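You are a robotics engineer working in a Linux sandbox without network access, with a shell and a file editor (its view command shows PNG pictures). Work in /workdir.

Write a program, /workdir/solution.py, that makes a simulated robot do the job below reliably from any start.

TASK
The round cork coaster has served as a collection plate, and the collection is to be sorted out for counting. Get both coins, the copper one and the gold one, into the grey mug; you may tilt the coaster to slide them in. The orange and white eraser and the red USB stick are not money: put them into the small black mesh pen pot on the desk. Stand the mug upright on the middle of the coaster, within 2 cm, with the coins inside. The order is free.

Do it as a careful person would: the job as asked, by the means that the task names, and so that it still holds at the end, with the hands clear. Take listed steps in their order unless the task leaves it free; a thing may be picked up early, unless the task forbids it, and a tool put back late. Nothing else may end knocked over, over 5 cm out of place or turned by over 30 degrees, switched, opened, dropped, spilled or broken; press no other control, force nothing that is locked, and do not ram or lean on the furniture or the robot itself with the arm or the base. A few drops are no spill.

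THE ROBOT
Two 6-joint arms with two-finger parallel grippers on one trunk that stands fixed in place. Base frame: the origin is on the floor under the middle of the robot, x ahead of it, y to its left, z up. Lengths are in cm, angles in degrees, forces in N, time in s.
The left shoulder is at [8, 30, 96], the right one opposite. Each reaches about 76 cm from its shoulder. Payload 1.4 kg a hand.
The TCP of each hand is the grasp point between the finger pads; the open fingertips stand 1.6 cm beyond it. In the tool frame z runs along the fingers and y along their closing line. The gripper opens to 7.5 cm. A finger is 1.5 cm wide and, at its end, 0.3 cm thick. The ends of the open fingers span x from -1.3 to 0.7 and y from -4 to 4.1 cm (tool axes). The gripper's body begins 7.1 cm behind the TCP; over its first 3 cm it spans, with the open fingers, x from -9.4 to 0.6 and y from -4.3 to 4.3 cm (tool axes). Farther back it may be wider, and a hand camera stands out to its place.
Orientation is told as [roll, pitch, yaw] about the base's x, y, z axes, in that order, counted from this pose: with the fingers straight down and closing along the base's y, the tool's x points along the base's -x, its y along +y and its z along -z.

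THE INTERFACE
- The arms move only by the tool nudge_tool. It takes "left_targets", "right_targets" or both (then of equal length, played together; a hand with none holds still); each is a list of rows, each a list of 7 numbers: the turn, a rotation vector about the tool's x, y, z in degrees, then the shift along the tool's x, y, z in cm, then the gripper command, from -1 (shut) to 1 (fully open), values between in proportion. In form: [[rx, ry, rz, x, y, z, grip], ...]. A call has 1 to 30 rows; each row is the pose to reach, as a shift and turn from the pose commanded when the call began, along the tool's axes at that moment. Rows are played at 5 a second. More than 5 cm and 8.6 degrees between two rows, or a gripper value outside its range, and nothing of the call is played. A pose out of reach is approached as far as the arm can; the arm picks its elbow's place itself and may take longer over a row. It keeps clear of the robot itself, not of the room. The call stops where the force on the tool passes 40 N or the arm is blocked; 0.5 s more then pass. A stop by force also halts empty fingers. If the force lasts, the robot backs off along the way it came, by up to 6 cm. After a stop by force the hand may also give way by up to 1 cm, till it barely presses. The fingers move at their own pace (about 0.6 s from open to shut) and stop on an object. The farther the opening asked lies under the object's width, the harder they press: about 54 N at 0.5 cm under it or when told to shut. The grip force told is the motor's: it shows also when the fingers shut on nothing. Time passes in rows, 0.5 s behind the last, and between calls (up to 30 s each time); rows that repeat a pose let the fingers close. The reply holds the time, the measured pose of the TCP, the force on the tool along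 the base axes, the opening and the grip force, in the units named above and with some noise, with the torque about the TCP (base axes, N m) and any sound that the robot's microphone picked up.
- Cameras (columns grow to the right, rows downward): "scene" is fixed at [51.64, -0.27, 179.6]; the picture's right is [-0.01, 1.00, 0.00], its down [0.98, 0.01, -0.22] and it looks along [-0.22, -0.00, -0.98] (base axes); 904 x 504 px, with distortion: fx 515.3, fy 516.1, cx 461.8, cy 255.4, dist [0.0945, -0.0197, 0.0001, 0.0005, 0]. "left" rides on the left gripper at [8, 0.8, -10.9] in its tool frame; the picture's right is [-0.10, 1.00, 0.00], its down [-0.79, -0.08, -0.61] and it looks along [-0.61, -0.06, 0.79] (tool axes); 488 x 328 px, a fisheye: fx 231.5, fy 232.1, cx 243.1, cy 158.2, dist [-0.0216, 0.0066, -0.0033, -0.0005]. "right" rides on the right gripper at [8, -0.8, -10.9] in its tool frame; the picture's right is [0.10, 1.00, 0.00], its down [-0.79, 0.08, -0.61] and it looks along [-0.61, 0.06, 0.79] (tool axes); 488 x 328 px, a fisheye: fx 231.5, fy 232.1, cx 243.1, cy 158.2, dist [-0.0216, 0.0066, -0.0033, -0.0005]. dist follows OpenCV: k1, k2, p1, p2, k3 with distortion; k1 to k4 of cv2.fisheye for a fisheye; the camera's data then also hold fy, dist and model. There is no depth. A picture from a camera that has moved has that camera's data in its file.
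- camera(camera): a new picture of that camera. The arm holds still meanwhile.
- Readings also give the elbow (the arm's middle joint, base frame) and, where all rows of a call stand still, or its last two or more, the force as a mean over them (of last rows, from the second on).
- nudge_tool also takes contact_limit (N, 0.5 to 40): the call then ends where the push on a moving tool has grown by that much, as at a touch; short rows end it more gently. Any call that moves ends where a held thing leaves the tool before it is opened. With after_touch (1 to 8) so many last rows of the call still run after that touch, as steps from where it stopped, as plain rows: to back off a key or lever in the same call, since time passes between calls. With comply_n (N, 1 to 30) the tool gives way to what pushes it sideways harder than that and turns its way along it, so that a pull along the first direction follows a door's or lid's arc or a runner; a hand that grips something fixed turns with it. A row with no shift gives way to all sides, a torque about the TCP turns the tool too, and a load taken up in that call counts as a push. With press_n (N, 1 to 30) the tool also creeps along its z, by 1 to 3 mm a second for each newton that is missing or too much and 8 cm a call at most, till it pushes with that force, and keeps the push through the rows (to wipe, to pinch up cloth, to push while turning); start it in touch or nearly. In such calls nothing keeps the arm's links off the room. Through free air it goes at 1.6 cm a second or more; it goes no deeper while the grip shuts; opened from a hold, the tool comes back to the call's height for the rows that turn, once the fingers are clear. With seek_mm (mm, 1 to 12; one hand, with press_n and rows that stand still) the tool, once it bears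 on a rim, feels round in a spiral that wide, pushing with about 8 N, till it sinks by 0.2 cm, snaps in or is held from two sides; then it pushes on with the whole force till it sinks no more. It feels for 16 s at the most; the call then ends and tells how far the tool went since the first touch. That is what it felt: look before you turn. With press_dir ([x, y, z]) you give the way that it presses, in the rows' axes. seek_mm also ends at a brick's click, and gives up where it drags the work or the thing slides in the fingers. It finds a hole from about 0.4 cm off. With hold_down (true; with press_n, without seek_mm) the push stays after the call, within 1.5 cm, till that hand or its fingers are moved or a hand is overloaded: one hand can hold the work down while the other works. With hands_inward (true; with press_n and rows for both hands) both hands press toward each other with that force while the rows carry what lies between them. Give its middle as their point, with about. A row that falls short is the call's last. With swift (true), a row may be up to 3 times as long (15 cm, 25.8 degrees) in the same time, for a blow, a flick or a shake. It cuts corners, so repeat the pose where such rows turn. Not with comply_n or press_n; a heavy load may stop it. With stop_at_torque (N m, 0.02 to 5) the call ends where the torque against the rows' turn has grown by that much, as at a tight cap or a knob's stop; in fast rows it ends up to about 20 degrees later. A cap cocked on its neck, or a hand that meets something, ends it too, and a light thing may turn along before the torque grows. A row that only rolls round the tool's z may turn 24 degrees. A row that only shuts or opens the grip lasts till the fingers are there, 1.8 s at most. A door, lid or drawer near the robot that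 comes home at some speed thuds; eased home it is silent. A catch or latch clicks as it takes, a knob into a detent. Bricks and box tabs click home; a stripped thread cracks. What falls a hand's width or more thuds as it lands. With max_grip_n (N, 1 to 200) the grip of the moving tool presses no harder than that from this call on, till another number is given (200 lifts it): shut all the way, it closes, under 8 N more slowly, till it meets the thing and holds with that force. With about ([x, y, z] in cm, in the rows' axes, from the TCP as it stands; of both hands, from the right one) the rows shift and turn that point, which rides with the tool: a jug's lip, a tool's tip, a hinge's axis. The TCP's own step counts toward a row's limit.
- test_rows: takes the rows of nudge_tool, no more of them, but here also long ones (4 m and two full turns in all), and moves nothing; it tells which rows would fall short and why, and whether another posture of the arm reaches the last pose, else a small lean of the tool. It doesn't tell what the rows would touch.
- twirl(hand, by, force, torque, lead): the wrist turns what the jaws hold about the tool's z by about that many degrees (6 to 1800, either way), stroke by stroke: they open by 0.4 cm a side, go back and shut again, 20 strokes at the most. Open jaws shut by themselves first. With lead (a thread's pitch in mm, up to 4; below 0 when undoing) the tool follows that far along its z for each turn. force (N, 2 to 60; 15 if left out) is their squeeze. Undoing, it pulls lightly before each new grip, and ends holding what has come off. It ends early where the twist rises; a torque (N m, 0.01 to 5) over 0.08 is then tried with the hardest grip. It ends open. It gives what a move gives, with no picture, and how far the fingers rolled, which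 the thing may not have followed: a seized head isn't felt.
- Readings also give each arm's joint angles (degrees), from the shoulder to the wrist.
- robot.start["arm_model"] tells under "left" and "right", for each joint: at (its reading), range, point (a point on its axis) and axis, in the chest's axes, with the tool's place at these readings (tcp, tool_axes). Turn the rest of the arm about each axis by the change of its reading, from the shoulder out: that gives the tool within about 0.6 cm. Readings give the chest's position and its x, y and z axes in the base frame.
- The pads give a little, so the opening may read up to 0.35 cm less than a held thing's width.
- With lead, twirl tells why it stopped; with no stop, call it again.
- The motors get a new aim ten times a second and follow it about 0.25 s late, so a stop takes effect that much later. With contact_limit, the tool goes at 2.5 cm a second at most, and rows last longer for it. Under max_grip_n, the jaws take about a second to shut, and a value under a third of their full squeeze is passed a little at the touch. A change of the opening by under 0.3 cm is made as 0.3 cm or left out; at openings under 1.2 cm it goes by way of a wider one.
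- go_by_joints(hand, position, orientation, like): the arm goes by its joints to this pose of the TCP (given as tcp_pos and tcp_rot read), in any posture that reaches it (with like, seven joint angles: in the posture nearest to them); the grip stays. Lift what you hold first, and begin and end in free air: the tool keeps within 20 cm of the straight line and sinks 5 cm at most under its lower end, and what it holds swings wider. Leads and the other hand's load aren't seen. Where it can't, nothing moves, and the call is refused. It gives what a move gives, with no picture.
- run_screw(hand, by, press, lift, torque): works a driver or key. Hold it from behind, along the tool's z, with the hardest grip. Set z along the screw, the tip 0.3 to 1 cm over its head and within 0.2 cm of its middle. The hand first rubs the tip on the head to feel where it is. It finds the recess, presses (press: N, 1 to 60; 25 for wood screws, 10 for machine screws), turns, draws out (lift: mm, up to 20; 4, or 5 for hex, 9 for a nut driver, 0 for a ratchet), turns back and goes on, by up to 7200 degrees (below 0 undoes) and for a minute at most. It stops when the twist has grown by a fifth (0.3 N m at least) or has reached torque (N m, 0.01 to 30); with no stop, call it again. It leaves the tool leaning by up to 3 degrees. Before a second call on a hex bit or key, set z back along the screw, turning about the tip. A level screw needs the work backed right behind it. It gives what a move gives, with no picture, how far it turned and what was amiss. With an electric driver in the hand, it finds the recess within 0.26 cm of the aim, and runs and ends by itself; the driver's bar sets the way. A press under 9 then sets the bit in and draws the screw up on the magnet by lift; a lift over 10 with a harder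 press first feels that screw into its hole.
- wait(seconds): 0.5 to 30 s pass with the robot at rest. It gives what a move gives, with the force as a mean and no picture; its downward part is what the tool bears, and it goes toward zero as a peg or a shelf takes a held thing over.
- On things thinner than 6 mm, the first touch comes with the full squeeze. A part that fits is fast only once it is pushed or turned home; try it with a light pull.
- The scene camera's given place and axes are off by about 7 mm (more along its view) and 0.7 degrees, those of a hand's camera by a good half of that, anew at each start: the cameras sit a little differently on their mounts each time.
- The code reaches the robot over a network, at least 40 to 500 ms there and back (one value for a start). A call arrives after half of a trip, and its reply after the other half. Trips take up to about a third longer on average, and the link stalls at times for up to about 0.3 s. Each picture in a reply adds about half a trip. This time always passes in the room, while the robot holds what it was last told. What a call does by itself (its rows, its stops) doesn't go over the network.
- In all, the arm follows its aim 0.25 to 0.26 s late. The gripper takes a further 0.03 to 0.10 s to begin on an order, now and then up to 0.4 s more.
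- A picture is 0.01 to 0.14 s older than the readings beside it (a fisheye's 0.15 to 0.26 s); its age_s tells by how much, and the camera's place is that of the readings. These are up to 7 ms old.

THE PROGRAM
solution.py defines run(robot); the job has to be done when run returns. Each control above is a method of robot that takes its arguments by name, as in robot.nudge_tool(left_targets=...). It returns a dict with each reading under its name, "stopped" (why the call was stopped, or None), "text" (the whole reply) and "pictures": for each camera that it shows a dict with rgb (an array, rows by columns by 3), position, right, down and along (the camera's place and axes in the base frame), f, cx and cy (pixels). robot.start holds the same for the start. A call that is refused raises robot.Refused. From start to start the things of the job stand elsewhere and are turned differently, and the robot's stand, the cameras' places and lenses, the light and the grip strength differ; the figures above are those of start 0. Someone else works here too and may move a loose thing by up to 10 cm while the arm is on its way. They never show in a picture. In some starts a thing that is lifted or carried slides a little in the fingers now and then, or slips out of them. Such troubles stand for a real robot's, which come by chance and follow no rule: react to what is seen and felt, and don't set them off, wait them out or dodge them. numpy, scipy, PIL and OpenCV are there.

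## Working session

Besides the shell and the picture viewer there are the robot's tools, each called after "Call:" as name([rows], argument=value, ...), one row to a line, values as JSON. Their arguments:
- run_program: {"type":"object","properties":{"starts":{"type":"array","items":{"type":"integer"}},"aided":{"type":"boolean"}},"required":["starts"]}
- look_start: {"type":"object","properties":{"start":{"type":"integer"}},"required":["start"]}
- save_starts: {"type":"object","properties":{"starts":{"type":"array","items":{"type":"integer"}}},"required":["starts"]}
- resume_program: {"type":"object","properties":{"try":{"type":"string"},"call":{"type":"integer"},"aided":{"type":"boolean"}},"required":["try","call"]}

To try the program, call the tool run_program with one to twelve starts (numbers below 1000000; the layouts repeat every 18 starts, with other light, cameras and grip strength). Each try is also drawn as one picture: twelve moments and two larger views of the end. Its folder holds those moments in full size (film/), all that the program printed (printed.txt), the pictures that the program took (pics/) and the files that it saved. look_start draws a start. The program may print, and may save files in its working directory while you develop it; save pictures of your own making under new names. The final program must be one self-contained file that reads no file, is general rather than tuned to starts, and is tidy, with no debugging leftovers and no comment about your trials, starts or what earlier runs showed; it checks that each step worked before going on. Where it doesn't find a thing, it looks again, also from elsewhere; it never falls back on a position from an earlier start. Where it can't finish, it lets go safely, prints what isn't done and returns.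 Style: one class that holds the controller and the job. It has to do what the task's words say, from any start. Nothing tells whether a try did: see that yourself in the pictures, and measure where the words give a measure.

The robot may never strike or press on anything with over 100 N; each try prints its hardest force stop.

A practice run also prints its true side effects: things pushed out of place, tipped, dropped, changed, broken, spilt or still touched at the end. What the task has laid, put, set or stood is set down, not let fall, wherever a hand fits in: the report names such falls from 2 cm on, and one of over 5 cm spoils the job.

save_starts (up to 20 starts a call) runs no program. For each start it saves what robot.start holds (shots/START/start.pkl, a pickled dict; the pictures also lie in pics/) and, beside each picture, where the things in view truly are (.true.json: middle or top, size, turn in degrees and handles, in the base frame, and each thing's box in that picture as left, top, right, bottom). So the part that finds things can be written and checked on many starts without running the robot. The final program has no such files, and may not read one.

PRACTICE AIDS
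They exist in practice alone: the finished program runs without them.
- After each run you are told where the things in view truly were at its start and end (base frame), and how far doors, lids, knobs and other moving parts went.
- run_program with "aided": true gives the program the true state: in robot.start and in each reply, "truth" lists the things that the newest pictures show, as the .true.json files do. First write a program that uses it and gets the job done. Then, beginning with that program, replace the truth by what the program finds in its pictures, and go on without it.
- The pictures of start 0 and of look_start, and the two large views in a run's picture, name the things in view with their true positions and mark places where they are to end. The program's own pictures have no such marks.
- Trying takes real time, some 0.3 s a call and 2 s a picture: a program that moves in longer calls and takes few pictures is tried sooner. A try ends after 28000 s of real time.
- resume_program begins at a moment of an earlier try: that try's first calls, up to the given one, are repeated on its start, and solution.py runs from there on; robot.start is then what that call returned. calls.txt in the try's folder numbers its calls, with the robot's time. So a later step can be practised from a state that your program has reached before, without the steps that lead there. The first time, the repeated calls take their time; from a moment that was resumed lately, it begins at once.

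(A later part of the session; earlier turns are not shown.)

```bash
cd /workdir && cat src/b_vision.py
```

```text
# ------------------------------------------------------------------ pictures

def project(view, points):
    """Pixels at which the view shows the points."""
    x, y, z = np.moveaxis((points - view["position"]) @ view["axes"], -1, 0)
    k = view["dist"]
    if view["model"] == "fisheye":
        radius = np.hypot(x, y) + 1e-9
        angle = np.arctan2(radius, z)
        scale = angle * np.polyval([k[3], k[2], k[1], k[0], 1], angle ** 2) / radius
        u, v = x * scale, y * scale
    else:
        x, y = x / np.maximum(z, 1), y / np.maximum(z, 1)
        square = np.minimum(x * x + y * y, 2.0)
        scale = np.polyval([k[4], k[1], k[0], 1], square)
        u = x * scale + 2 * k[2] * x * y + k[3] * (square + 2 * x * x)
        v = y * scale + 2 * k[3] * x * y + k[2] * (square + 2 * y * y)
    return np.stack([view["cx"] + view["f"] * u, view["cy"] + view["fy"] * v], -1)


def sample(image, pixels):
    pixels = np.asarray(pixels, np.float32)
    return cv2.remap(image, pixels[..., 0], pixels[..., 1], cv2.INTER_LINEAR)


def blurred(image, sigma):
    return cv2.GaussianBlur(image, (0, 0), sigma)


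def balanced(rgb):
    """The picture without its colour cast: the desk and the robot, its least warm parts, become grey."""
    rgb = rgb.astype(np.float32)
    patches = cv2.blur(rgb, (5, 5))[::4, ::4].reshape(-1, 3)
    patches = patches[(patches.min(1) > 12) & (patches.max(1) < 200)]
    if len(patches) < 100:
        return rgb
    warmth = patches[:, 0] / patches[:, 2]
    low, high = np.percentile(warmth, [10, 40])
    grey = patches[(warmth >= low) & (warmth <= high)].mean(0)
    return rgb * (grey.mean() / grey)


def corrected(view, error):
    """The view tilted about its pivot by error[0] and error[1], and raised by error[2]."""
    tilt = turn([error[0], error[1], 0])
    position = view["pivot"] + tilt @ (view["position"] - view["pivot"]) + error[2] * UP
    return dict(view, position=position, axes=tilt @ view["axes"])


def posed(view, position, tool):
    """A hand's view, given in tool axes, for the hand at a pose."""
    return dict(view, position=position + tool @ view["position"], axes=tool @ view["axes"], pivot=position)


def plan_view(view, centre, reach, height, step):
    """A level square as seen from straight above: its picture, where it is visible, its points."""
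    ticks = np.arange(-reach, reach + step / 2, step)
    points = np.stack(np.meshgrid(centre[0] + ticks, centre[1] + ticks, [height], indexing="ij"), -1)[:, :, 0]
    pixels = project(view, points)
    sight = view["position"] - points
    usable = (sight[..., 2] > 0.22 * np.linalg.norm(sight, axis=-1)) & (points[..., 0] > PLATE_FRONT - 6)
    usable &= np.linalg.norm(points[..., None, :2] - SHOULDERS, axis=-1).min(-1) < ARM_REACH
    return sample(view["rgb"], pixels), (sample(view["clear"], pixels) > 0.99) & usable, points


def corkiness(rgb):
    return np.log(np.maximum(rgb[..., 0] - 0.7 * rgb[..., 2], 0) + 15)


def whiteness(rgb):
    return np.log(rgb.min(-1) + 15)


def brightness(rgb):
    return np.log(rgb.mean(-1) + 15)


def log_colours(rgb):
    return np.log(rgb + 15)


def saturation(rgb):
    return 1 - (rgb.min(-1) + 8) / (rgb.max(-1) + 8)


def slopes(image, sigma):
    """Gradients along the first and the second axis, each with a channel axis."""
    return [np.atleast_3d(g) for g in np.gradient(blurred(image, sigma), axis=(0, 1))]


def edge_directions(image, sigma, faint):
    """The direction of edges and lines of either polarity, as doubled angles."""
    a, b = slopes(image, sigma)
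    energy = (a * a + b * b + faint ** 2).sum(-1)
    return (a * a - b * b).sum(-1) / energy, (2 * a * b).sum(-1) / energy


def ring_score(image, seen, radius, width, faint, falling):
    """For each pixel, how well a circle round it follows edges (if falling: edges that are darker outside)."""
    size = int(radius + 3 * width)
    a, b = np.mgrid[-size:size + 1, -size:size + 1]
    ring = np.exp(-0.5 * ((np.hypot(a, b) - radius) / width) ** 2)
    ring /= ring.sum()
    angle = np.arctan2(b, a)
    if falling:
        a, b = (g[..., 0] for g in slopes(image, 1.0))
        fields = [-g / np.sqrt(a * a + b * b + faint ** 2) for g in (a, b)]
    else:
        fields, angle = edge_directions(image, 0.8, faint), 2 * angle
    seen = cv2.erode(seen.astype(np.float32), np.ones((3, 3)))

    def summed(field, kernel):
        return cv2.filter2D(field * seen, -1, kernel.astype(np.float32), borderType=cv2.BORDER_CONSTANT)

    total = summed(fields[0], ring * np.cos(angle)) + summed(fields[1], ring * np.sin(angle))
    return total / np.maximum(summed(np.ones_like(seen), ring), 0.55)


def disc_mean(values, seen, radius):
    disc = cv2.getStructuringElement(cv2.MORPH_ELLIPSE, (2 * int(radius) + 1,) * 2).astype(np.float32)
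    seen = seen.astype(np.float32)
    return cv2.filter2D(values * seen, -1, disc) / np.maximum(cv2.filter2D(seen, -1, disc), 1)


def find_edges(image, clear, pixels, normals, reach, falling):
    """The strongest edge near each pixel along its normal, and whether it can be trusted."""
    offsets = np.arange(-reach - 1, reach + 1.01, 0.25)
    lines = pixels[:, None] + offsets[:, None] * normals[:, None]
    sideways = normals[:, None, ::-1] * [1, -1]
    values = sum(np.atleast_3d(sample(image, lines + k * sideways)) for k in (-1, 0, 1)) / 3
    fall = values[:, :-8] - values[:, 8:]
    strength = fall[..., 0] if falling else np.sqrt((fall ** 2).mean(-1))
    best = strength.argmax(1)
    good = (sample(clear, lines).min(1) > 0.99) & (strength.max(1) > 0.05)
    good &= (best > 0) & (best < strength.shape[1] - 1)
    return pixels + offsets[4:-4][best, None] * normals, good


def image_normals(view, points, tangents):
    """Pixels of points on an outline and its normals there; they point outward on a circle seen from above."""
    pixels = project(view, points)
    along = project(view, points + 0.05 * tangents) - pixels
    return pixels, along[:, ::-1] * [-1, 1] / np.linalg.norm(along, axis=1)[:, None]


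def fit_circles(view, image, state, circles, falling, reaches):
    """Fits level circles (radius, height) round one centre to the picture's edges.

    The state is that centre and the error of the view. Gives the middle of the first circle,
    the error and the share of the outline that lies on edges.
    """
    angles = np.arange(0, 360, 4)
    shape = np.vstack([radius * unit(angles) + height * UP for radius, height in circles])
    tangents = np.tile(unit(angles + 90), (len(circles), 1))
    image, doubt, misfit = blurred(image, 0.7), np.array(view["doubt"])[[0, 0, 1]], np.zeros(0)
    for reach in reaches:
        pixels, normals = image_normals(corrected(view, state[2:]), shape + at_height(state, 0), tangents)
        edges, good = find_edges(image, view["clear"], pixels, normals, reach, falling)
        if good.sum() < 12:
            break

        def residuals(s):
            off = project(corrected(view, s[2:]), shape[good] + at_height(s, 0)) - edges[good]
            return (off * normals[good]).sum(1)

        soft = max(0.5, reach / 5)
        for _ in range(3):
            weights = 0.4 / np.hypot(1, residuals(state) / soft)
            state = least_squares(lambda s: np.r_[weights * residuals(s), s[2:] / doubt], state, max_nfev=4).x
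        misfit = residuals(state)
    return at_height(state, circles[0][1]), state[2:], float((np.abs(misfit) < 1.0).sum() / len(shape))


def round_thing_scores(view, name, centre, reach, floor):
    """How much each place looks like the coaster, the mug or the pen pot, and those places."""
    step = 0.2

    def ring(feature, radius, height, width, faint, falling):
        rgb, seen, points = plan_view(view, centre, reach + 5, height, step)
        score = ring_score(feature(rgb), seen, radius / step, width / step, faint, falling)
        return score, rgb, seen, points

    if name == "coaster":
        score, rgb, seen, points = ring(corkiness, COASTER_RADIUS, DESK + COASTER_THICK, 0.2, 0.06, True)
        cork = disc_mean(saturation(rgb), seen, COASTER_RADIUS / step)
        return score * np.clip(cork / 0.12, 0, 1), points
    if name == "mug":
        outer, _, _, points = ring(whiteness, MUG_RADIUS, floor + MUG_HEIGHT, 0.15, 0.045, True)
        if view["model"] != "fisheye":
            return outer, points
        inner = ring(whiteness, MUG_RADIUS - MUG_WALL - 0.05, floor + MUG_HEIGHT, 0.15, 0.045, True)[0]
        return 0.7 * (outer - inner), points  # from near by, the rim shows as a bright line
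    rim, rgb, seen, points = ring(brightness, POT_RADIUS - 0.15, DESK + POT_HEIGHT, 0.18, 0.015, False)
    foot = ring(brightness, POT_RADIUS - 0.2, DESK + 0.3, 0.22, 0.015, False)[0]
    pale = disc_mean(brightness(rgb), seen, POT_RADIUS / step) - cv2.blur(brightness(rgb), (90, 90))
    score = (rim + foot + 2 * np.minimum(rim, foot)) / 4 * np.clip((0.25 - pale) / 0.2, 0, 1)
    if view["model"] == "fisheye":  # a leaning hand may see the rim alone
        score = np.maximum(score, 0.5 * rim * (np.linalg.norm((points - centre)[..., :2], axis=-1) < 2.5))
    return score, points


def find_round_thing(view, name, centre, reach, floor=DESK):
    """The middle of the top of the coaster, the mug or the pen pot and the view's error, or None."""
    tilt, lift = view["doubt"]
    across = unit(heading(at_height(centre, 0) - view["position"]) + 90)[:2]
    tilts = (0, -tilt, tilt) if tilt > 2 else (0,)
    lifts = (0, -lift, lift) if lift else (0,)
    best = 0, None, None
    for error in (np.r_[a * across, b] for a in tilts for b in lifts):
        score, points = round_thing_scores(corrected(view, error), name, centre, reach, floor)
        peak = np.unravel_index(score.argmax(), score.shape)
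        if score[peak] > best[0]:
            best = score[peak], points[peak], error
    score, place, guess = best
    feature, circles, needed = {
        "coaster": (corkiness, [(COASTER_RADIUS, DESK + COASTER_THICK)], 0.45),
        "mug": (whiteness, [(MUG_RADIUS, floor + MUG_HEIGHT - 0.15)], 0.6),
        "pen pot": (brightness, [(POT_RADIUS - 0.15, DESK + POT_HEIGHT), (POT_RADIUS - 0.2, DESK + 0.3)], 0.36)}[name]
    DEBUG.append((name, round(float(score), 2)))
    if reach > NEAR:
        needed += 0.15
    elif lift and place is not None and apart(place, centre) < 3:
        needed -= 0.08
    if score < needed:
        return None
    if not lift:
        return place, guess
    reaches = (4, 3) if name == "pen pot" else (7, 5, 3, 2)
    place, error, share = fit_circles(view, feature(view["rgb"]), np.r_[place[:2], guess], circles,
                                      name != "pen pot", reaches)
    DEBUG.append(('share', round(share, 2), error.round(1).tolist()))
    return (place, error) if share > (0.35 if name == "mug" else 0.2) else None


def find_bar(view, name, centre, reach):
    """The middle of the eraser or the USB stick and the heading of its pale end, or None."""
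    bar, step = BARS[name], 0.08 if view["model"] == "fisheye" else 0.14
    rgb, seen, points = plan_view(view, centre, reach + 4, DESK + bar["height"], step)
    colour = colour_of(blurred(rgb, 1.0), name) * seen
    fringe = cv2.dilate((~seen).astype(np.uint8), np.ones((5, 5))) > 0
    best = 1.5 if view["model"] == "fisheye" and reach <= NEAR else 1.0, None
    for level in (14, 30, 60, 100):
        seeds = cv2.morphologyEx((colour > level).astype(np.uint8), cv2.MORPH_CLOSE, np.ones((5, 5)))
        _, labels, stats, _ = cv2.connectedComponentsWithStats(seeds)
        area = stats[:, cv2.CC_STAT_AREA] * step ** 2
        for label in np.flatnonzero((area > 4) & (area < 30)):
            blob = labels == label
            strength = np.percentile(colour[blob], 75)
            if strength < max(22, 1.3 * level):
                continue
            blob &= colour > 0.45 * strength
            doubt, pose = match_bar(view, bar, points[blob], step)
            doubt += 0.3 * (reach > NEAR and (blob & fringe).any())
            DEBUG.append((round(float(doubt), 2), pose[0][:2].round(1).tolist())); DEBUG.sort(key=lambda d: str(d[0]))
            if doubt < best[0]:
                best = doubt, pose
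    return best[1]


def colour_of(rgb, name):
    """How strongly each pixel has the colour of the eraser's sleeve or of the USB stick's body."""
    hue = wrapped(cv2.cvtColor(rgb / 255, cv2.COLOR_RGB2HSV)[..., 0])
    low, high = BARS[name]["hue"]
    return np.ptp(rgb, axis=-1) * ((hue > low) & (hue < high))


def match_bar(view, bar, points, step):
    """Fits a bar's coloured part to a blob. Gives a doubt (under 1 for a match), the bar's middle and heading."""
    sight = points.mean(0) - view["position"]
    ways, yaws = unit(np.arange(0, 360, 7.5)), np.arange(0.0, 180, 1.0)
    extent = (points @ ways.T).max(0) + step / 2
    centre = 2 * extent @ ways / len(ways)
    fits = []
    for width, height, unlikely in ((bar["width"], bar["height"], 0), (bar["height"], bar["width"], 0.3)):
        smears = np.tile(sight * [1, 1, 0] / -sight[2] * height, (len(yaws), 1))
        if bar["sleeve"]:  # its colour runs down the sides, but not down the ends
            smears *= np.clip(np.abs((smears * unit(yaws + 90)).sum(1, keepdims=True)) / 0.7, 0, 1)
        model = (bar["coloured"] * np.abs(unit(yaws) @ ways.T) + width * np.abs(unit(yaws + 90) @ ways.T)
                 + np.abs(smears @ ways.T)) / 2
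        misfit = extent - ways @ centre - model
        best = misfit.std(1).argmin()
        doubt = np.hypot(misfit[best].std() / 0.25, misfit[best].mean() / 0.5) + unlikely
        top = at_height(centre, points[0, 2]) + smears[best] / 2 + sight / sight[2] * (height - bar["height"])
        fits.append((doubt, top, yaws[best]))
    doubt, top, yaw = min(fits, key=lambda fit: fit[0])

    def whiteness_at(way):
        spots = [top + (bar["length"] / 2 + a) * unit(way) + b * unit(way + 90) - 0.2 * UP
                 for a in (-0.2, 0.2) for b in (-0.3, 0.3)]
        return whiteness(sample(view["rgb"], project(view, np.array([spots])))).mean()

    ends = [whiteness_at(yaw + flip) for flip in (0, 180)]
    yaw += 180 * np.argmax(ends)
    doubt += 0.4 * max(0.0, 1 - abs(ends[0] - ends[1]) / 0.3)
    middle = at_height(top, DESK + bar["height"] / 2) + (bar["length"] - bar["coloured"]) / 2 * unit(yaw)
    return doubt, (middle, yaw)


def coin_scores(view, centre, reach, coaster=None):
    """How much each place on the desk, or on the coaster if given, looks like a coin, and those places."""
    step = 0.07 if view["model"] == "fisheye" else 0.15
    floor = DESK if coaster is None else coaster[2]
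    rgb, seen, points = plan_view(view, centre, reach + 2, floor + COIN_THICK / 2, step)
    if coaster is not None:
        seen &= np.linalg.norm(points - coaster, axis=-1) < COASTER_RADIUS - 0.35
    colours = log_colours(rgb)
    outline = ring_score(colours, seen, COIN_RADIUS / step, 0.09 / step + 0.2, 0.025, False)
    inner, outer = (np.dstack([disc_mean(colours[..., k], seen, share * COIN_RADIUS / step) for k in range(3)])
                    for share in (0.9, 1.5))
    contrast = 0.6 * np.abs((inner - outer).mean(-1)) + np.ptp(inner - outer, axis=-1)
    return outline * np.clip(contrast / 0.09, 0.3, 1), points


def peaks(score, points, least, spacing):
    """The places of the highest scores, best first and at least spacing apart."""
    score, found = score.copy(), []
    while score.max() > least:
        found.append(points[np.unravel_index(score.argmax(), score.shape)])
        DEBUG.append(('peak', round(float(score.max()), 2), found[-1][:2].round(1).tolist()))
        score[np.linalg.norm(points - found[-1], axis=-1) < spacing] = 0
    return found


def handle_scores(view, rim):
    """For every tenth degree round the mug, how much a handle seems to stand out there."""
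    ways = unit(np.arange(0, 360, 10))[:, None, None]
    across = np.cross(UP, ways)
    arc = np.array([[4.7, -1.5], [5.3, -1.4], [5.9, -1.5], [6.5, -1.8], [7.0, -2.4]])[None, :, None]
    points = rim + arc[..., :1] * ways + arc[..., 1:] * UP + np.array([-1.1, 0, 1.1])[:, None] * across
    pixels = project(view, points).reshape(36, -1, 2)
    values = sample(blurred(whiteness(view["rgb"]), 0.8), pixels).reshape(36, -1, 3)
    clear = sample(view["clear"], pixels).reshape(36, -1, 3).min(-1)
    return (np.clip(values[..., 1] - values[..., ::2].max(-1), -0.1, 0.4) * clear).mean(1)


def mount_shift(view, opening):
    """How far a hand's camera sits from its told place, from the outline of the fingers. All in tool axes."""
    lines = [on_fingers(line, opening).reshape(2, -1, 3)[side] for line in (FINGER_FRONT, FINGER_BACK) for side in (0, 1)]
    points = np.vstack([along_line(line, 3) for line in lines])
    tangents = np.vstack([np.repeat(np.diff(line, axis=0), 3, axis=0) for line in lines])
    image = log_colours(view["rgb"])
    ticks = np.arange(-1.2, 1.21, 0.15)
    shifts = np.stack(np.meshgrid(ticks, ticks, ticks), -1).reshape(-1, 3)
    pixels = project(view, points - shifts[:, None])
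    down, right = image_normals(view, points, tangents)[1].T[::-1]
    first, second = (sample(blurred(field, 1.2), pixels) for field in edge_directions(image, 0.9, 0.02))
    score = (first * (down ** 2 - right ** 2) + second * 2 * down * right).mean(1) - 0.02 * (shifts ** 2).sum(1)
    shift = shifts[score.argmax()]
    for reach in (4, 2):
        pixels, normals = image_normals(view, points - shift, tangents)
        edges, good = find_edges(blurred(image, 0.9), np.ones_like(view["clear"]), pixels, normals, reach, False)
        shift = least_squares(lambda s: np.r_[((project(view, points - s) - edges) * normals).sum(1)[good], s],
                              shift, loss="cauchy", f_scale=0.7).x
    return shift, score.max()


def hide(view, points):
    """Marks the outline of a convex body as blocked in the view."""
    ahead = points[(points - view["position"]) @ view["axes"][:, 2] > 1]
    if len(ahead) > 2:
        cv2.fillConvexPoly(view["clear"], cv2.convexHull(project(view, ahead).astype(np.int32)), 0)


def cylinder(top, radius, height):
    ring = top + radius * unit(np.arange(0, 360, 15))
    return np.vstack([ring, ring - height / 2 * UP, ring - height * UP])


def box(xs, ys, zs):
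    return np.stack(np.meshgrid(xs, ys, zs), -1).reshape(-1, 3).astype(float)

DEBUG = []; DEBUG2 = []
```

```bash
cd /workdir && sed -n 1,420p src/d_job.py
```

```text
class Sorter:
    """Drives the arms and does the job.

    Places are kept in the scene camera's frame. Each hand has a shift and a tilt that lead
    from its readings to that frame. A step that goes wrong raises RuntimeError and is tried again.
    """

    def __init__(self, robot):
        self.robot, self.reading = robot, robot.start
        self.arms = {hand: arm_of(robot.start, hand) for hand in HANDS}
        self.home = {hand: self.read_pose(hand) for hand in HANDS}
        self.opening = dict.fromkeys(HANDS, FULL_OPEN)
        self.shift = {hand: np.zeros(3) for hand in HANDS}
        self.tilt = {hand: np.eye(3) for hand in HANDS}
        self.mounts = {hand: [] for hand in HANDS}
        self.levelled = set()
        self.places, self.yaws = {}, {}
        self.coins, self.no_coins = [], []
        self.coins_in_mug = self.mug_placings = 0
        self.held = self.first_view = self.last_tool = None
        self.taken, self.failed_tools = set(), []

    # -------------------------------------------------------------- moving

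    def read_pose(self, hand):
        roll, pitch, yaw = self.reading[f"{hand}_tcp_rot"]
        return np.array(self.reading[f"{hand}_tcp_pos"], float), tool_axes(yaw, -pitch, roll)

    def pose(self, hand):
        position, tool = self.read_pose(hand)
        return position + self.shift[hand], self.tilt[hand] @ tool

    def solve(self, hand, positions, tools):
        return inverse(self.arms[hand], positions - self.shift[hand], self.tilt[hand].T @ tools)

    def send(self, hand, rows, **options):
        """Plays rows of a turn and a shift. False if they were cut short."""
        grip = 2 * self.opening[hand] / FULL_OPEN - 1
        targets = [[float(value) for value in (*row, grip)] for row in rows]
        try:
            self.reading = self.robot.nudge_tool(**{f"{hand}_targets": targets}, **options)
        except self.robot.Refused as refusal:
            raise RuntimeError(f"a move was refused: {refusal}") from refusal
        stopped = self.reading["stopped"]
        if self.held and self.held["hand"] == hand and (stopped or not self.grip_is_firm()):
            self.mind_slip(hand)
        if stopped and "left the tool" not in stopped:
            raise RuntimeError(f"the {hand} hand was {stopped}")
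        return not stopped

    def grip_is_firm(self):
        hand, width = self.held["hand"], self.held["width"]
        return self.reading[f"{hand}_gripper_force"] > 4 and abs(self.reading[f"{hand}_opening"] - width) < 0.25

    def mind_slip(self, hand):
        """Holds still till a slipping thing has come to rest, and tells whether the fingers still have it."""
        self.reading = self.robot.wait(seconds=1.5)
        name, width = self.held["name"], self.reading[f"{hand}_opening"]
        if width < 0.3 * self.held["width"] + 0.1:
            self.held = None
            raise RuntimeError(f"the {name} slipped out of the fingers")
        self.held["width"] = width
        if name == "mug" and not self.held["landing"]:
            raise RuntimeError("the mug slid in the fingers")

    def play(self, hand, path, pace=3.0):
        poses = in_rows(self.pose(hand), path, pace)
        for first in range(0, len(poses), 26):
            position, tool = self.pose(hand)
            rows = [np.r_[turn_vector(tool.T @ t), tool.T @ (p - position)] for p, t in poses[first:first + 26]]
            if not self.send(hand, rows):
                return

    def move(self, hand, position, tool, within=0.3, pace=2.0):
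        """Goes straight to a pose, and makes up for what the soft joints leave of the way."""
        for attempt in range(5):
            now, now_tool = self.pose(hand)
            aside, above, twist = apart(now, position), abs(now[2] - position[2]), angle_between(tool, now_tool)
            if aside < within and above < max(within, 0.6) and twist < 1 + 2 * within:
                return
            if attempt < 4:
                self.play(hand, [(position, tool)], pace)
        if aside > 1.3 or above > 2 or twist > 5:
            raise RuntimeError(f"the {hand} hand stays {max(aside, above):.1f} cm and {twist:.0f} degrees off its aim")

    def rise(self, hand, by):
        position, tool = self.pose(hand)
        self.move(hand, position + by * UP, tool, within=1.0, pace=1.2)

    def column(self, hand, position, tool):
        """Poses from this one straight up to the travel height, leaning outward where the arm needs it."""
        if position[2] > TRAVEL_HEIGHT - 0.7:
            return [(position, tool)]
        heights = np.linspace(position[2], TRAVEL_HEIGHT, int((TRAVEL_HEIGHT - position[2]) / 2) + 2)[1:]
        sideways = unit(heading(position - self.arms[hand]["points"][0]) - 90)
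        tools = turn(np.outer(np.arange(0, 46, 3), sideways)) @ tool
        positions = np.array([at_height(position, z) for z in heights for _ in tools])
        reached = self.solve(hand, positions, np.tile(tools, (len(heights), 1, 1)))[1].reshape(len(heights), -1)
        return [(position, tool)] + [(at_height(position, z), tools[row.argmax()]) for z, row in zip(heights, reached)]

    def travel(self, hand, position, tool, within=0.3):
        """Goes to a pose over the tops of the things on the desk."""
        now, now_tool = self.pose(hand)
        if apart(now, position) > 2.5 or angle_between(tool, now_tool) > 20:
            ascent, top = self.column(hand, now, now_tool), self.column(hand, position, tool)[-1]
            ends = self.solve(hand, *map(np.array, zip(ascent[-1], top)))[0]
            steps = int(np.degrees(np.abs(ends[1] - ends[0]).max()) / 4.5) + 2
            positions, tools = forward(self.arms[hand], np.linspace(*ends, steps)[1:-1])[:2]
            across = [(at_height(p, max(p[2], TRAVEL_HEIGHT - 0.5)), self.tilt[hand] @ t)
                      for p, t in zip(positions + self.shift[hand], tools)]
            self.play(hand, ascent[1:] + across + [top])
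            self.move(hand, *top, within=1.2)
        if self.pose(hand)[0][2] > position[2] + 4:
            self.lower(hand, position, tool, within=2.0)
        self.move(hand, position, tool, within)

    def lower(self, hand, position, tool, within=0.5):
        """Goes down in short steps, and gives up as soon as something bears the hand."""
        column = self.column(hand, position, tool)[::-1]
        path = in_rows(column[0], column, 0.4)
        for _ in range(16):
            height = self.pose(hand)[0][2]
            if height < position[2] + within:
                return
            self.play(hand, [next((pose for pose in path if pose[0][2] < height - 1.5), path[-1])], 1.0)
            if self.reading[f"{hand}_wrist_force"][2] > 9:
                break
        raise RuntimeError(f"something is in the way under the {hand} hand")

    def press_down(self, hand, rows, slide=np.zeros(3), force=4, **options):
        """Bears down lightly for a number of rows, which may also slide along."""
        tool = self.pose(hand)[1]
        steps = [np.r_[0, 0, 0, tool.T @ slide * (k + 1) / rows] for k in range(rows)]
        self.send(hand, steps, press_n=force, press_dir=(-tool.T @ UP).tolist(), **options)

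    def touch_down(self, hand):
        """Goes down gently till the hand sinks no more."""
        for rows in (9, 4, 4, 4, 4):
            height = self.pose(hand)[0][2]
            self.press_down(hand, rows, force=4 if rows > 4 else 5)
            if rows == 4 and height - self.pose(hand)[0][2] < 0.12:
                return

    def set_fingers(self, hand, opening, **options):
        self.opening[hand] = min(opening, FULL_OPEN)
        self.send(hand, [np.zeros(6)] * 2, **options)

    def grasp(self, hand, name, widths, force, shape, pressing=False):
        """Shuts the fingers and checks that they hold a thing of the right width. Its shape is in the base frame."""
        before = self.opening[hand]
        if pressing:
            self.opening[hand] = 0.0
            self.press_down(hand, rows=6, max_grip_n=force)
        self.set_fingers(hand, 0.0, max_grip_n=force)
        width = self.reading[f"{hand}_opening"]
        if not widths[0] < width < widths[1]:
            self.set_fingers(hand, before)
            raise RuntimeError(f"the fingers missed the {name}: they shut to {width:.1f} cm")
        position, tool = self.pose(hand)
        self.taken.add(name)
        self.held = dict(hand=hand, name=name, width=width, pose=(position, tool), shape=(shape - position) @ tool,
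                         landing=False)

    def holds(self, name):
        return self.held is not None and self.held["name"] == name

    def release(self, hand, gap):
        width, self.held = self.held["width"], None
        self.set_fingers(hand, width + gap)
        if self.reading[f"{hand}_opening"] < min(width + gap / 2, FULL_OPEN - 0.2):
            self.set_fingers(hand, width + gap)

    def park(self, hand):
        position, tool = self.home[hand]
        if np.linalg.norm(self.read_pose(hand)[0] - position) > 2.5:
            self.travel(hand, position + self.shift[hand], self.tilt[hand] @ tool, within=1.0)

    # -------------------------------------------------------------- planning

    def room(self, hand, positions, tools, opening, target, load):
        """For each pose, how much room the hand and its load have beyond a safety margin."""
        shape, radii = hand_shape(hand, opening)
        shape, radii = np.vstack([shape, load]), np.r_[radii, np.zeros(len(load))]
        points = positions[:, None] + shape @ tools.swapaxes(1, 2)
        read = (positions - self.shift[hand])[:, None] + shape @ (self.tilt[hand].T @ tools).swapaxes(1, 2)
        plate = np.maximum(np.abs(read) - [PLATE_FRONT, PLATE_SIDE, PLATE_TOP], 0)
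        gaps = [np.linalg.norm(plate, axis=-1) - 0.4, np.where(radii > 0, points[..., 2] - DESK - 2.2, 99)]
        other, other_tool = self.pose(HANDS[hand == "left"])
        for *middle, radius in ((0, 0, -3, 6), (-4.4, 0, -11, 8), (8, 0, -11, 4)):
            gaps.append(np.linalg.norm(points - other - other_tool @ middle, axis=-1) - radius)
        for name, radius, wall in (("mug", MUG_RADIUS, MUG_WALL), ("pen pot", POT_RADIUS, 0.3)):
            if name in self.places and target != f"carried {name}":
                margin = 0.5 if name == target else 1.2
                gaps.append(distance_to_tube(points, self.places[name], radius, wall) - margin)
                if name == "mug" and name in self.yaws:
                    gaps += [np.linalg.norm(points - point, axis=-1) - 1.0 - margin
                             for point in handle_points(self.places[name], self.yaws[name])]
        return (np.min(gaps, axis=0) - radii).min(1)

    def pose_costs(self, hand, positions, tools, opening, target=None, load=np.zeros((0, 3))):
        """How awkward each pose is: infinite if out of reach or in something's way."""
        joints, reached = self.solve(hand, positions, tools)
        low, high = self.arms[hand]["limits"].T
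        strain = np.clip(1 - np.degrees(np.minimum(joints - low, high - joints)) / 14, 0, 1)
        room = self.room(hand, positions, tools, opening, target, load)
        stretch = np.linalg.norm((positions - self.arms[hand]["points"][0])[:, :2], axis=1) - 42
        cost = (strain ** 2).sum(1) + np.clip(1 - room / 2, 0, 1) ** 2 + (np.maximum(stretch, 0) / 20) ** 2
        return np.where(reached & (room > 0), cost, np.inf)

    def best_of(self, hand, costs, tools, **plan):
        """The cheapest option. It favours the hand's present heading and shuns grips that have failed."""
        swing = np.abs(wrapped(heading(tools[:, :, 1]) - heading(self.pose(hand)[1][:, 1])))
        costs = costs + 0.002 * swing + 0.2 * (swing > 12)
        for tool in self.failed_tools:
            costs = costs + 0.5 * (angle_between(tools, tool) < 20)
        best = costs.argmin()
        return dict({key: values[best] for key, values in plan.items()}, hand=hand, cost=costs[best], tool=tools[best])

    def outward(self, hand, place):
        return heading(place - self.arms[hand]["points"][0])

    def plan_look(self, hand, place):
        """A pose above a place, from which the hand's camera sees it."""
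        yaws, leans = choices(self.outward(hand, place) + np.arange(-60, 61, 20), np.arange(0, 46, 5))
        tools, back = tool_axes(yaws, leans), np.tan(np.radians(leans)) * max(0.0, TRAVEL_HEIGHT - place[2] - 5)
        positions = at_height(place, TRAVEL_HEIGHT) - back[:, None] * unit(yaws)
        costs = leans / 40 + self.pose_costs(hand, positions, tools, FULL_OPEN)
        return self.best_of(hand, costs, tools, position=positions)

    def plan_pinch(self, hand, coin):
        """How to pinch a coin by its edge, with both fingertips on the surface that it lies on."""
        floor, coaster = self.floor_under(coin), self.places["coaster"]
        yaws, leans = choices(self.outward(hand, coin) + np.arange(-105, 106, 7.5), [0, 8, 16, 24, 32])
        tools, aims = tool_axes(yaws, leans), np.c_[np.minimum(leans / 40, 0.4), 0 * leans, TIP + 0 * leans]
        positions = resting_positions(coin, floor, tools, aims, COIN_OPENING)
        costs = leans / 6 + sum(self.pose_costs(hand, positions + z * UP, tools, COIN_OPENING) for z in (0, 3))
        for side in (-90, 90):
            tips = coin + (COIN_OPENING / 2 + 0.15) * unit(yaws + side)
            inside = COASTER_RADIUS - np.linalg.norm((tips - coaster)[:, :2], axis=1)
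            costs += 2 * np.clip(1 - (inside if floor > DESK else -inside), 0, 2)
            for other in self.coins:
                if apart(other, coin) > 1:
                    costs += 2 * np.clip(COIN_RADIUS + 1.3 - np.linalg.norm((tips - other)[:, :2], axis=1), 0, 2)
        count = len(yaws)
        return self.best_of(hand, costs, tools, position=positions, aim=aims, floor=[floor] * count,
                            opening=[COIN_OPENING] * count)

    def plan_bar_grip(self, hand, name):
        """How to take the eraser or the USB stick: by its sides if the arm allows, else by its ends."""
        bar, place = BARS[name], self.places[name]
        plans = []
        for quarter, width, skews, extra in ((0, bar["width"], [-14, -7, 0, 7, 14], 0), (90, bar["length"], [0], 1.2)):
            flips, skews, leans, rolls = choices([0, 180], skews, np.arange(4, 41, 4), [-12, -6, 0, 6, 12])
            tools, aims = tool_axes(self.yaws[name] + quarter + flips + skews, leans, rolls), np.tile([0, 0, 1.15], (len(flips), 1))
            opening = min(width + 1.7, FULL_OPEN)
            positions = resting_positions(place, DESK, tools, aims, opening)
            costs = extra + (skews / 16) ** 2 + (rolls * opening / 50) ** 2 + ((leans - 12) / 35) ** 2
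            costs += sum(self.pose_costs(hand, positions + z * UP, tools, opening) for z in (0, 3)) / 2
            count = len(flips)
            plans.append(self.best_of(hand, costs, tools, position=positions, aim=aims, floor=[DESK] * count,
                                      opening=[opening] * count, width=[width] * count))
        return min(plans, key=lambda plan: plan["cost"])

    def plan_drop(self, hand, name, load, opening):
        """How to hold a load over the middle of the mug or the pen pot, as deep inside as it fits."""
        rim = self.places[name]
        yaws, leans, depths = choices(self.outward(hand, rim) + np.arange(-60, 61, 15), np.arange(5, 51, 5),
                                      [-0.8, 1.0, 1.6, 2.2, 2.8])
        tools = tool_axes(yaws, leans)
        positions = rim - tools @ load.mean(0)
        positions[:, 2] = rim[2] - depths - (tools[:, 2] @ np.vstack([load, finger_shape(opening)]).T).min(1)
        costs = ((leans - 20) / 30) ** 2 - 0.6 * depths + self.pose_costs(hand, positions, tools, opening, name, load)
        return self.best_of(hand, costs, tools, position=positions)

    def plan_mug_move(self, hand, goal):
        """How to take the mug by its wall and carry it upright till its rim's middle is at the goal."""
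        rim = self.places["mug"]
        yaws, sides, leans, swings = choices(self.outward(hand, rim) + np.arange(-90, 91, 15), [-90, 90],
                                             np.arange(0, 46, 7.5), [-50, -25, 0, 25, 50])
        tools, spokes = tool_axes(yaws, leans), (MUG_RADIUS - MUG_WALL / 2) * unit(yaws + sides)
        offsets = spokes - tools @ [0, 0, TIP] - RIM_GRIP_DEPTH * UP
        costs = ((leans - 18) / 30) ** 2 + (swings / 70) ** 2
        costs += 3 * np.clip(1 - np.abs(wrapped(yaws + sides - self.yaws["mug"])) / 80, 0, 1)
        room = goal[0] - self.shift[hand][0] - PLATE_FRONT
        costs += 3 * (room + 7.5 * unit(self.yaws["mug"] + swings)[:, 0] < 2) + (np.inf if room < MUG_RADIUS + 1 else 0)
        costs += self.pose_costs(hand, rim + offsets, tools, RIM_OPENING, "mug")
        for share, lift in ((0, MUG_LIFT), (0.5, MUG_LIFT), (1, MUG_LIFT), (1, 0)):
            swing, middle = turn(np.outer(share * swings, UP)), rim + share * (goal - rim) + lift * UP
            positions = middle + (swing @ offsets[..., None])[..., 0]
            costs += self.pose_costs(hand, positions, swing @ tools, RIM_OPENING, "carried mug") / 2
        return self.best_of(hand, costs, tools, position=rim + offsets, swing=swings)

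    def best_hand(self, cost, job):
        costs = {hand: cost(hand) for hand in HANDS}
        hand = min(costs, key=costs.get)
        if np.isinf(costs[hand]):
            raise RuntimeError(f"neither arm can {job}")
        return hand

    def nearest_hand(self, name):
        return self.best_hand(lambda hand: self.plan_look(hand, self.places[name])["cost"], f"reach the {name}")

    # -------------------------------------------------------------- seeing

    def view(self, camera):
        """A new picture, with the camera's corrected place and a mask of what the robot itself hides."""
        if camera in HANDS:
            self.reading = self.robot.wait(seconds=0.5)
        picture = self.robot.camera(camera=camera)["pictures"][camera]
        view = dict(picture, rgb=balanced(picture["rgb"]), camera=camera, position=np.array(picture["position"]),
                    axes=np.column_stack([picture[key] for key in ("right", "down", "along")]),
                    clear=np.ones(picture["rgb"].shape[:2], np.float32))
        return self.hand_view(camera, view) if camera in HANDS else self.scene_view(view)

    def scene_view(self, view):
        hide(view, box([-8, PLATE_FRONT], [-PLATE_SIDE, 0, PLATE_SIDE], [PLATE_BOTTOM, PLATE_TOP]))
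        for hand, arm in self.arms.items():
            joints = np.radians(np.array(self.reading[f"{hand}_joint angles"])[None, arm["used"]])
            points = forward(arm, joints)[2][0]
            for link in zip(points[:-1], points[1:]):
                hide(view, np.vstack([cylinder(end, 5.0, 0) for end in link]))
            position, tool = self.read_pose(hand)
            hide(view, position + hand_shape(hand, self.reading[f"{hand}_opening"])[0] @ tool.T)
        return dict(view, pivot=view["position"], doubt=(0, 0), clear=cv2.erode(view["clear"], np.ones((9, 9))))

    def hand_view(self, hand, view):
        position, tool = self.read_pose(hand)
        opening = self.reading[f"{hand}_opening"]
        view.update(position=tool.T @ (view["position"] - position), axes=tool.T @ view["axes"])
        if opening > FULL_OPEN - 0.1 and len(self.mounts[hand]) < 3:
            self.mounts[hand].append(mount_shift(view, opening))
        if self.mounts[hand]:
            view["position"] = view["position"] + max(self.mounts[hand], key=lambda found: found[1])[0]
        view["clear"][:] = 0
        cv2.circle(view["clear"], (int(view["cx"]), int(view["cy"])), int(view["f"]), 1, -1)
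        for finger in np.split(finger_shape(opening), 2):
            hide(view, finger)
        hide(view, box([-9.4, 0.6], np.linspace(-6, 6, 7), [-7.1, -12]))
        view["past load"] = view["clear"].copy()
        if self.held and self.held["hand"] == hand:
            hide(view, self.held["shape"])
        view["clear"] = cv2.erode(view["clear"], np.ones((5, 5)))
        view["doubt"] = (2, 0.6) if hand in self.levelled else (4, 1.2)
        return dict(posed(view, *self.pose(hand)), unposed=view)

    def floor_under(self, place):
        on_coaster = "coaster" in self.places and apart(place, self.places["coaster"]) < COASTER_RADIUS - 0.4
        return DESK + COASTER_THICK * on_coaster

    def news(self, view, *places):
        """A scene view that is blocked wherever it still looks as it did at first, except round the given places."""
        now, before = (blurred(log_colours(v["rgb"]), 1.5) for v in (view, self.first_view))
        change = np.abs(now - before - np.median(now - before, axis=(0, 1))).max(-1)
        changed = ((change > 0.12) | (self.first_view["clear"] == 0)).astype(np.float32)
        for place in places:
            cv2.circle(changed, project(view, place).astype(int).tolist(), 18, 1, -1)
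        return dict(view, clear=view["clear"] * cv2.dilate(changed, np.ones((21, 21))))

    def spot(self, view, name, reach=NEAR):
        """Looks for a thing round its last place or, without a reach, anywhere in the view, and notes its place."""
        camera = view["camera"]
        if reach and name in self.places:
            centre = self.places[name]
        else:
            centre, reach = (WORK_MIDDLE, WORK_REACH) if camera == "scene" else (self.pose(camera)[0], 16)
        if camera in HANDS:
            view = posed(view["unposed"], *self.pose(camera))
        place = (self.spot_bar if name in BARS else self.spot_round_thing)(view, name, centre, reach)
        if place is None:
            return False
        if camera in HANDS and name in self.places:
            shift = self.shift[camera] + (self.places[name] - place) * [1, 1, 0]
            if apart(self.places[name], place) < 3.5 and np.hypot(*shift[:2]) < 5:
                self.shift[camera] = shift  # the thing wasn't moved: it is the hand that stands off
                return True
        self.places[name] = place
        return True

    def spot_bar(self, view, name, centre, reach):
        if view["camera"] == "scene" and name in self.taken:
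            view = self.news(view, self.places[name])
        found = find_bar(view, name, centre, reach)
        if found is None:
            return None
        place, self.yaws[name] = found
        return place

    def spot_round_thing(self, view, name, centre, reach):
        """The middle of a round thing's top. In a hand's view it also shows the hand's true tilt and height."""
        camera = view["camera"]
        if name == "coaster" and "mug" in self.places and not self.holds("mug"):
            view = dict(view, clear=view["clear"].copy())
            hide(view, cylinder(self.places["mug"], MUG_RADIUS + 0.1, MUG_HEIGHT))
        floor = self.floor_under(self.places["mug"]) if "mug" in self.places else DESK
        found = find_round_thing(view, name, centre, reach, floor)
        if found is None:
            return None
        place, error = found
        if camera in HANDS:
            self.tilt[camera] = turn([*error[:2], 0]) @ self.tilt[camera]
            self.shift[camera][2] += error[2]
        if name == "mug" and (camera == "scene" or name not in self.yaws):
            scores = handle_scores(corrected(view, error), place)
            if scores.max() > 0.07 or name not in self.yaws:
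                self.yaws[name] = 10.0 * scores.argmax()
        return place

    def spot_coins(self, view, centre, reach):
        """Notes the coins that a hand's view shows round a place."""
        view = posed(view["unposed"], *self.pose(view["camera"]))
        on_coaster = self.floor_under(centre) > DESK
        score, points = coin_scores(view, centre, reach, self.places["coaster"] if on_coaster else None)
        score[np.linalg.norm((points - centre)[..., :2], axis=-1) > reach] = 0
        return peaks(score, points, 0.28, 1.6 * COIN_RADIUS)

    def stray_coins(self, view):
        """Coin-like spots on the desk that weren't there at first and haven't been looked at closely."""
        if view["camera"] == "scene":
            score, points = coin_scores(self.news(view), WORK_MIDDLE, WORK_REACH)
```

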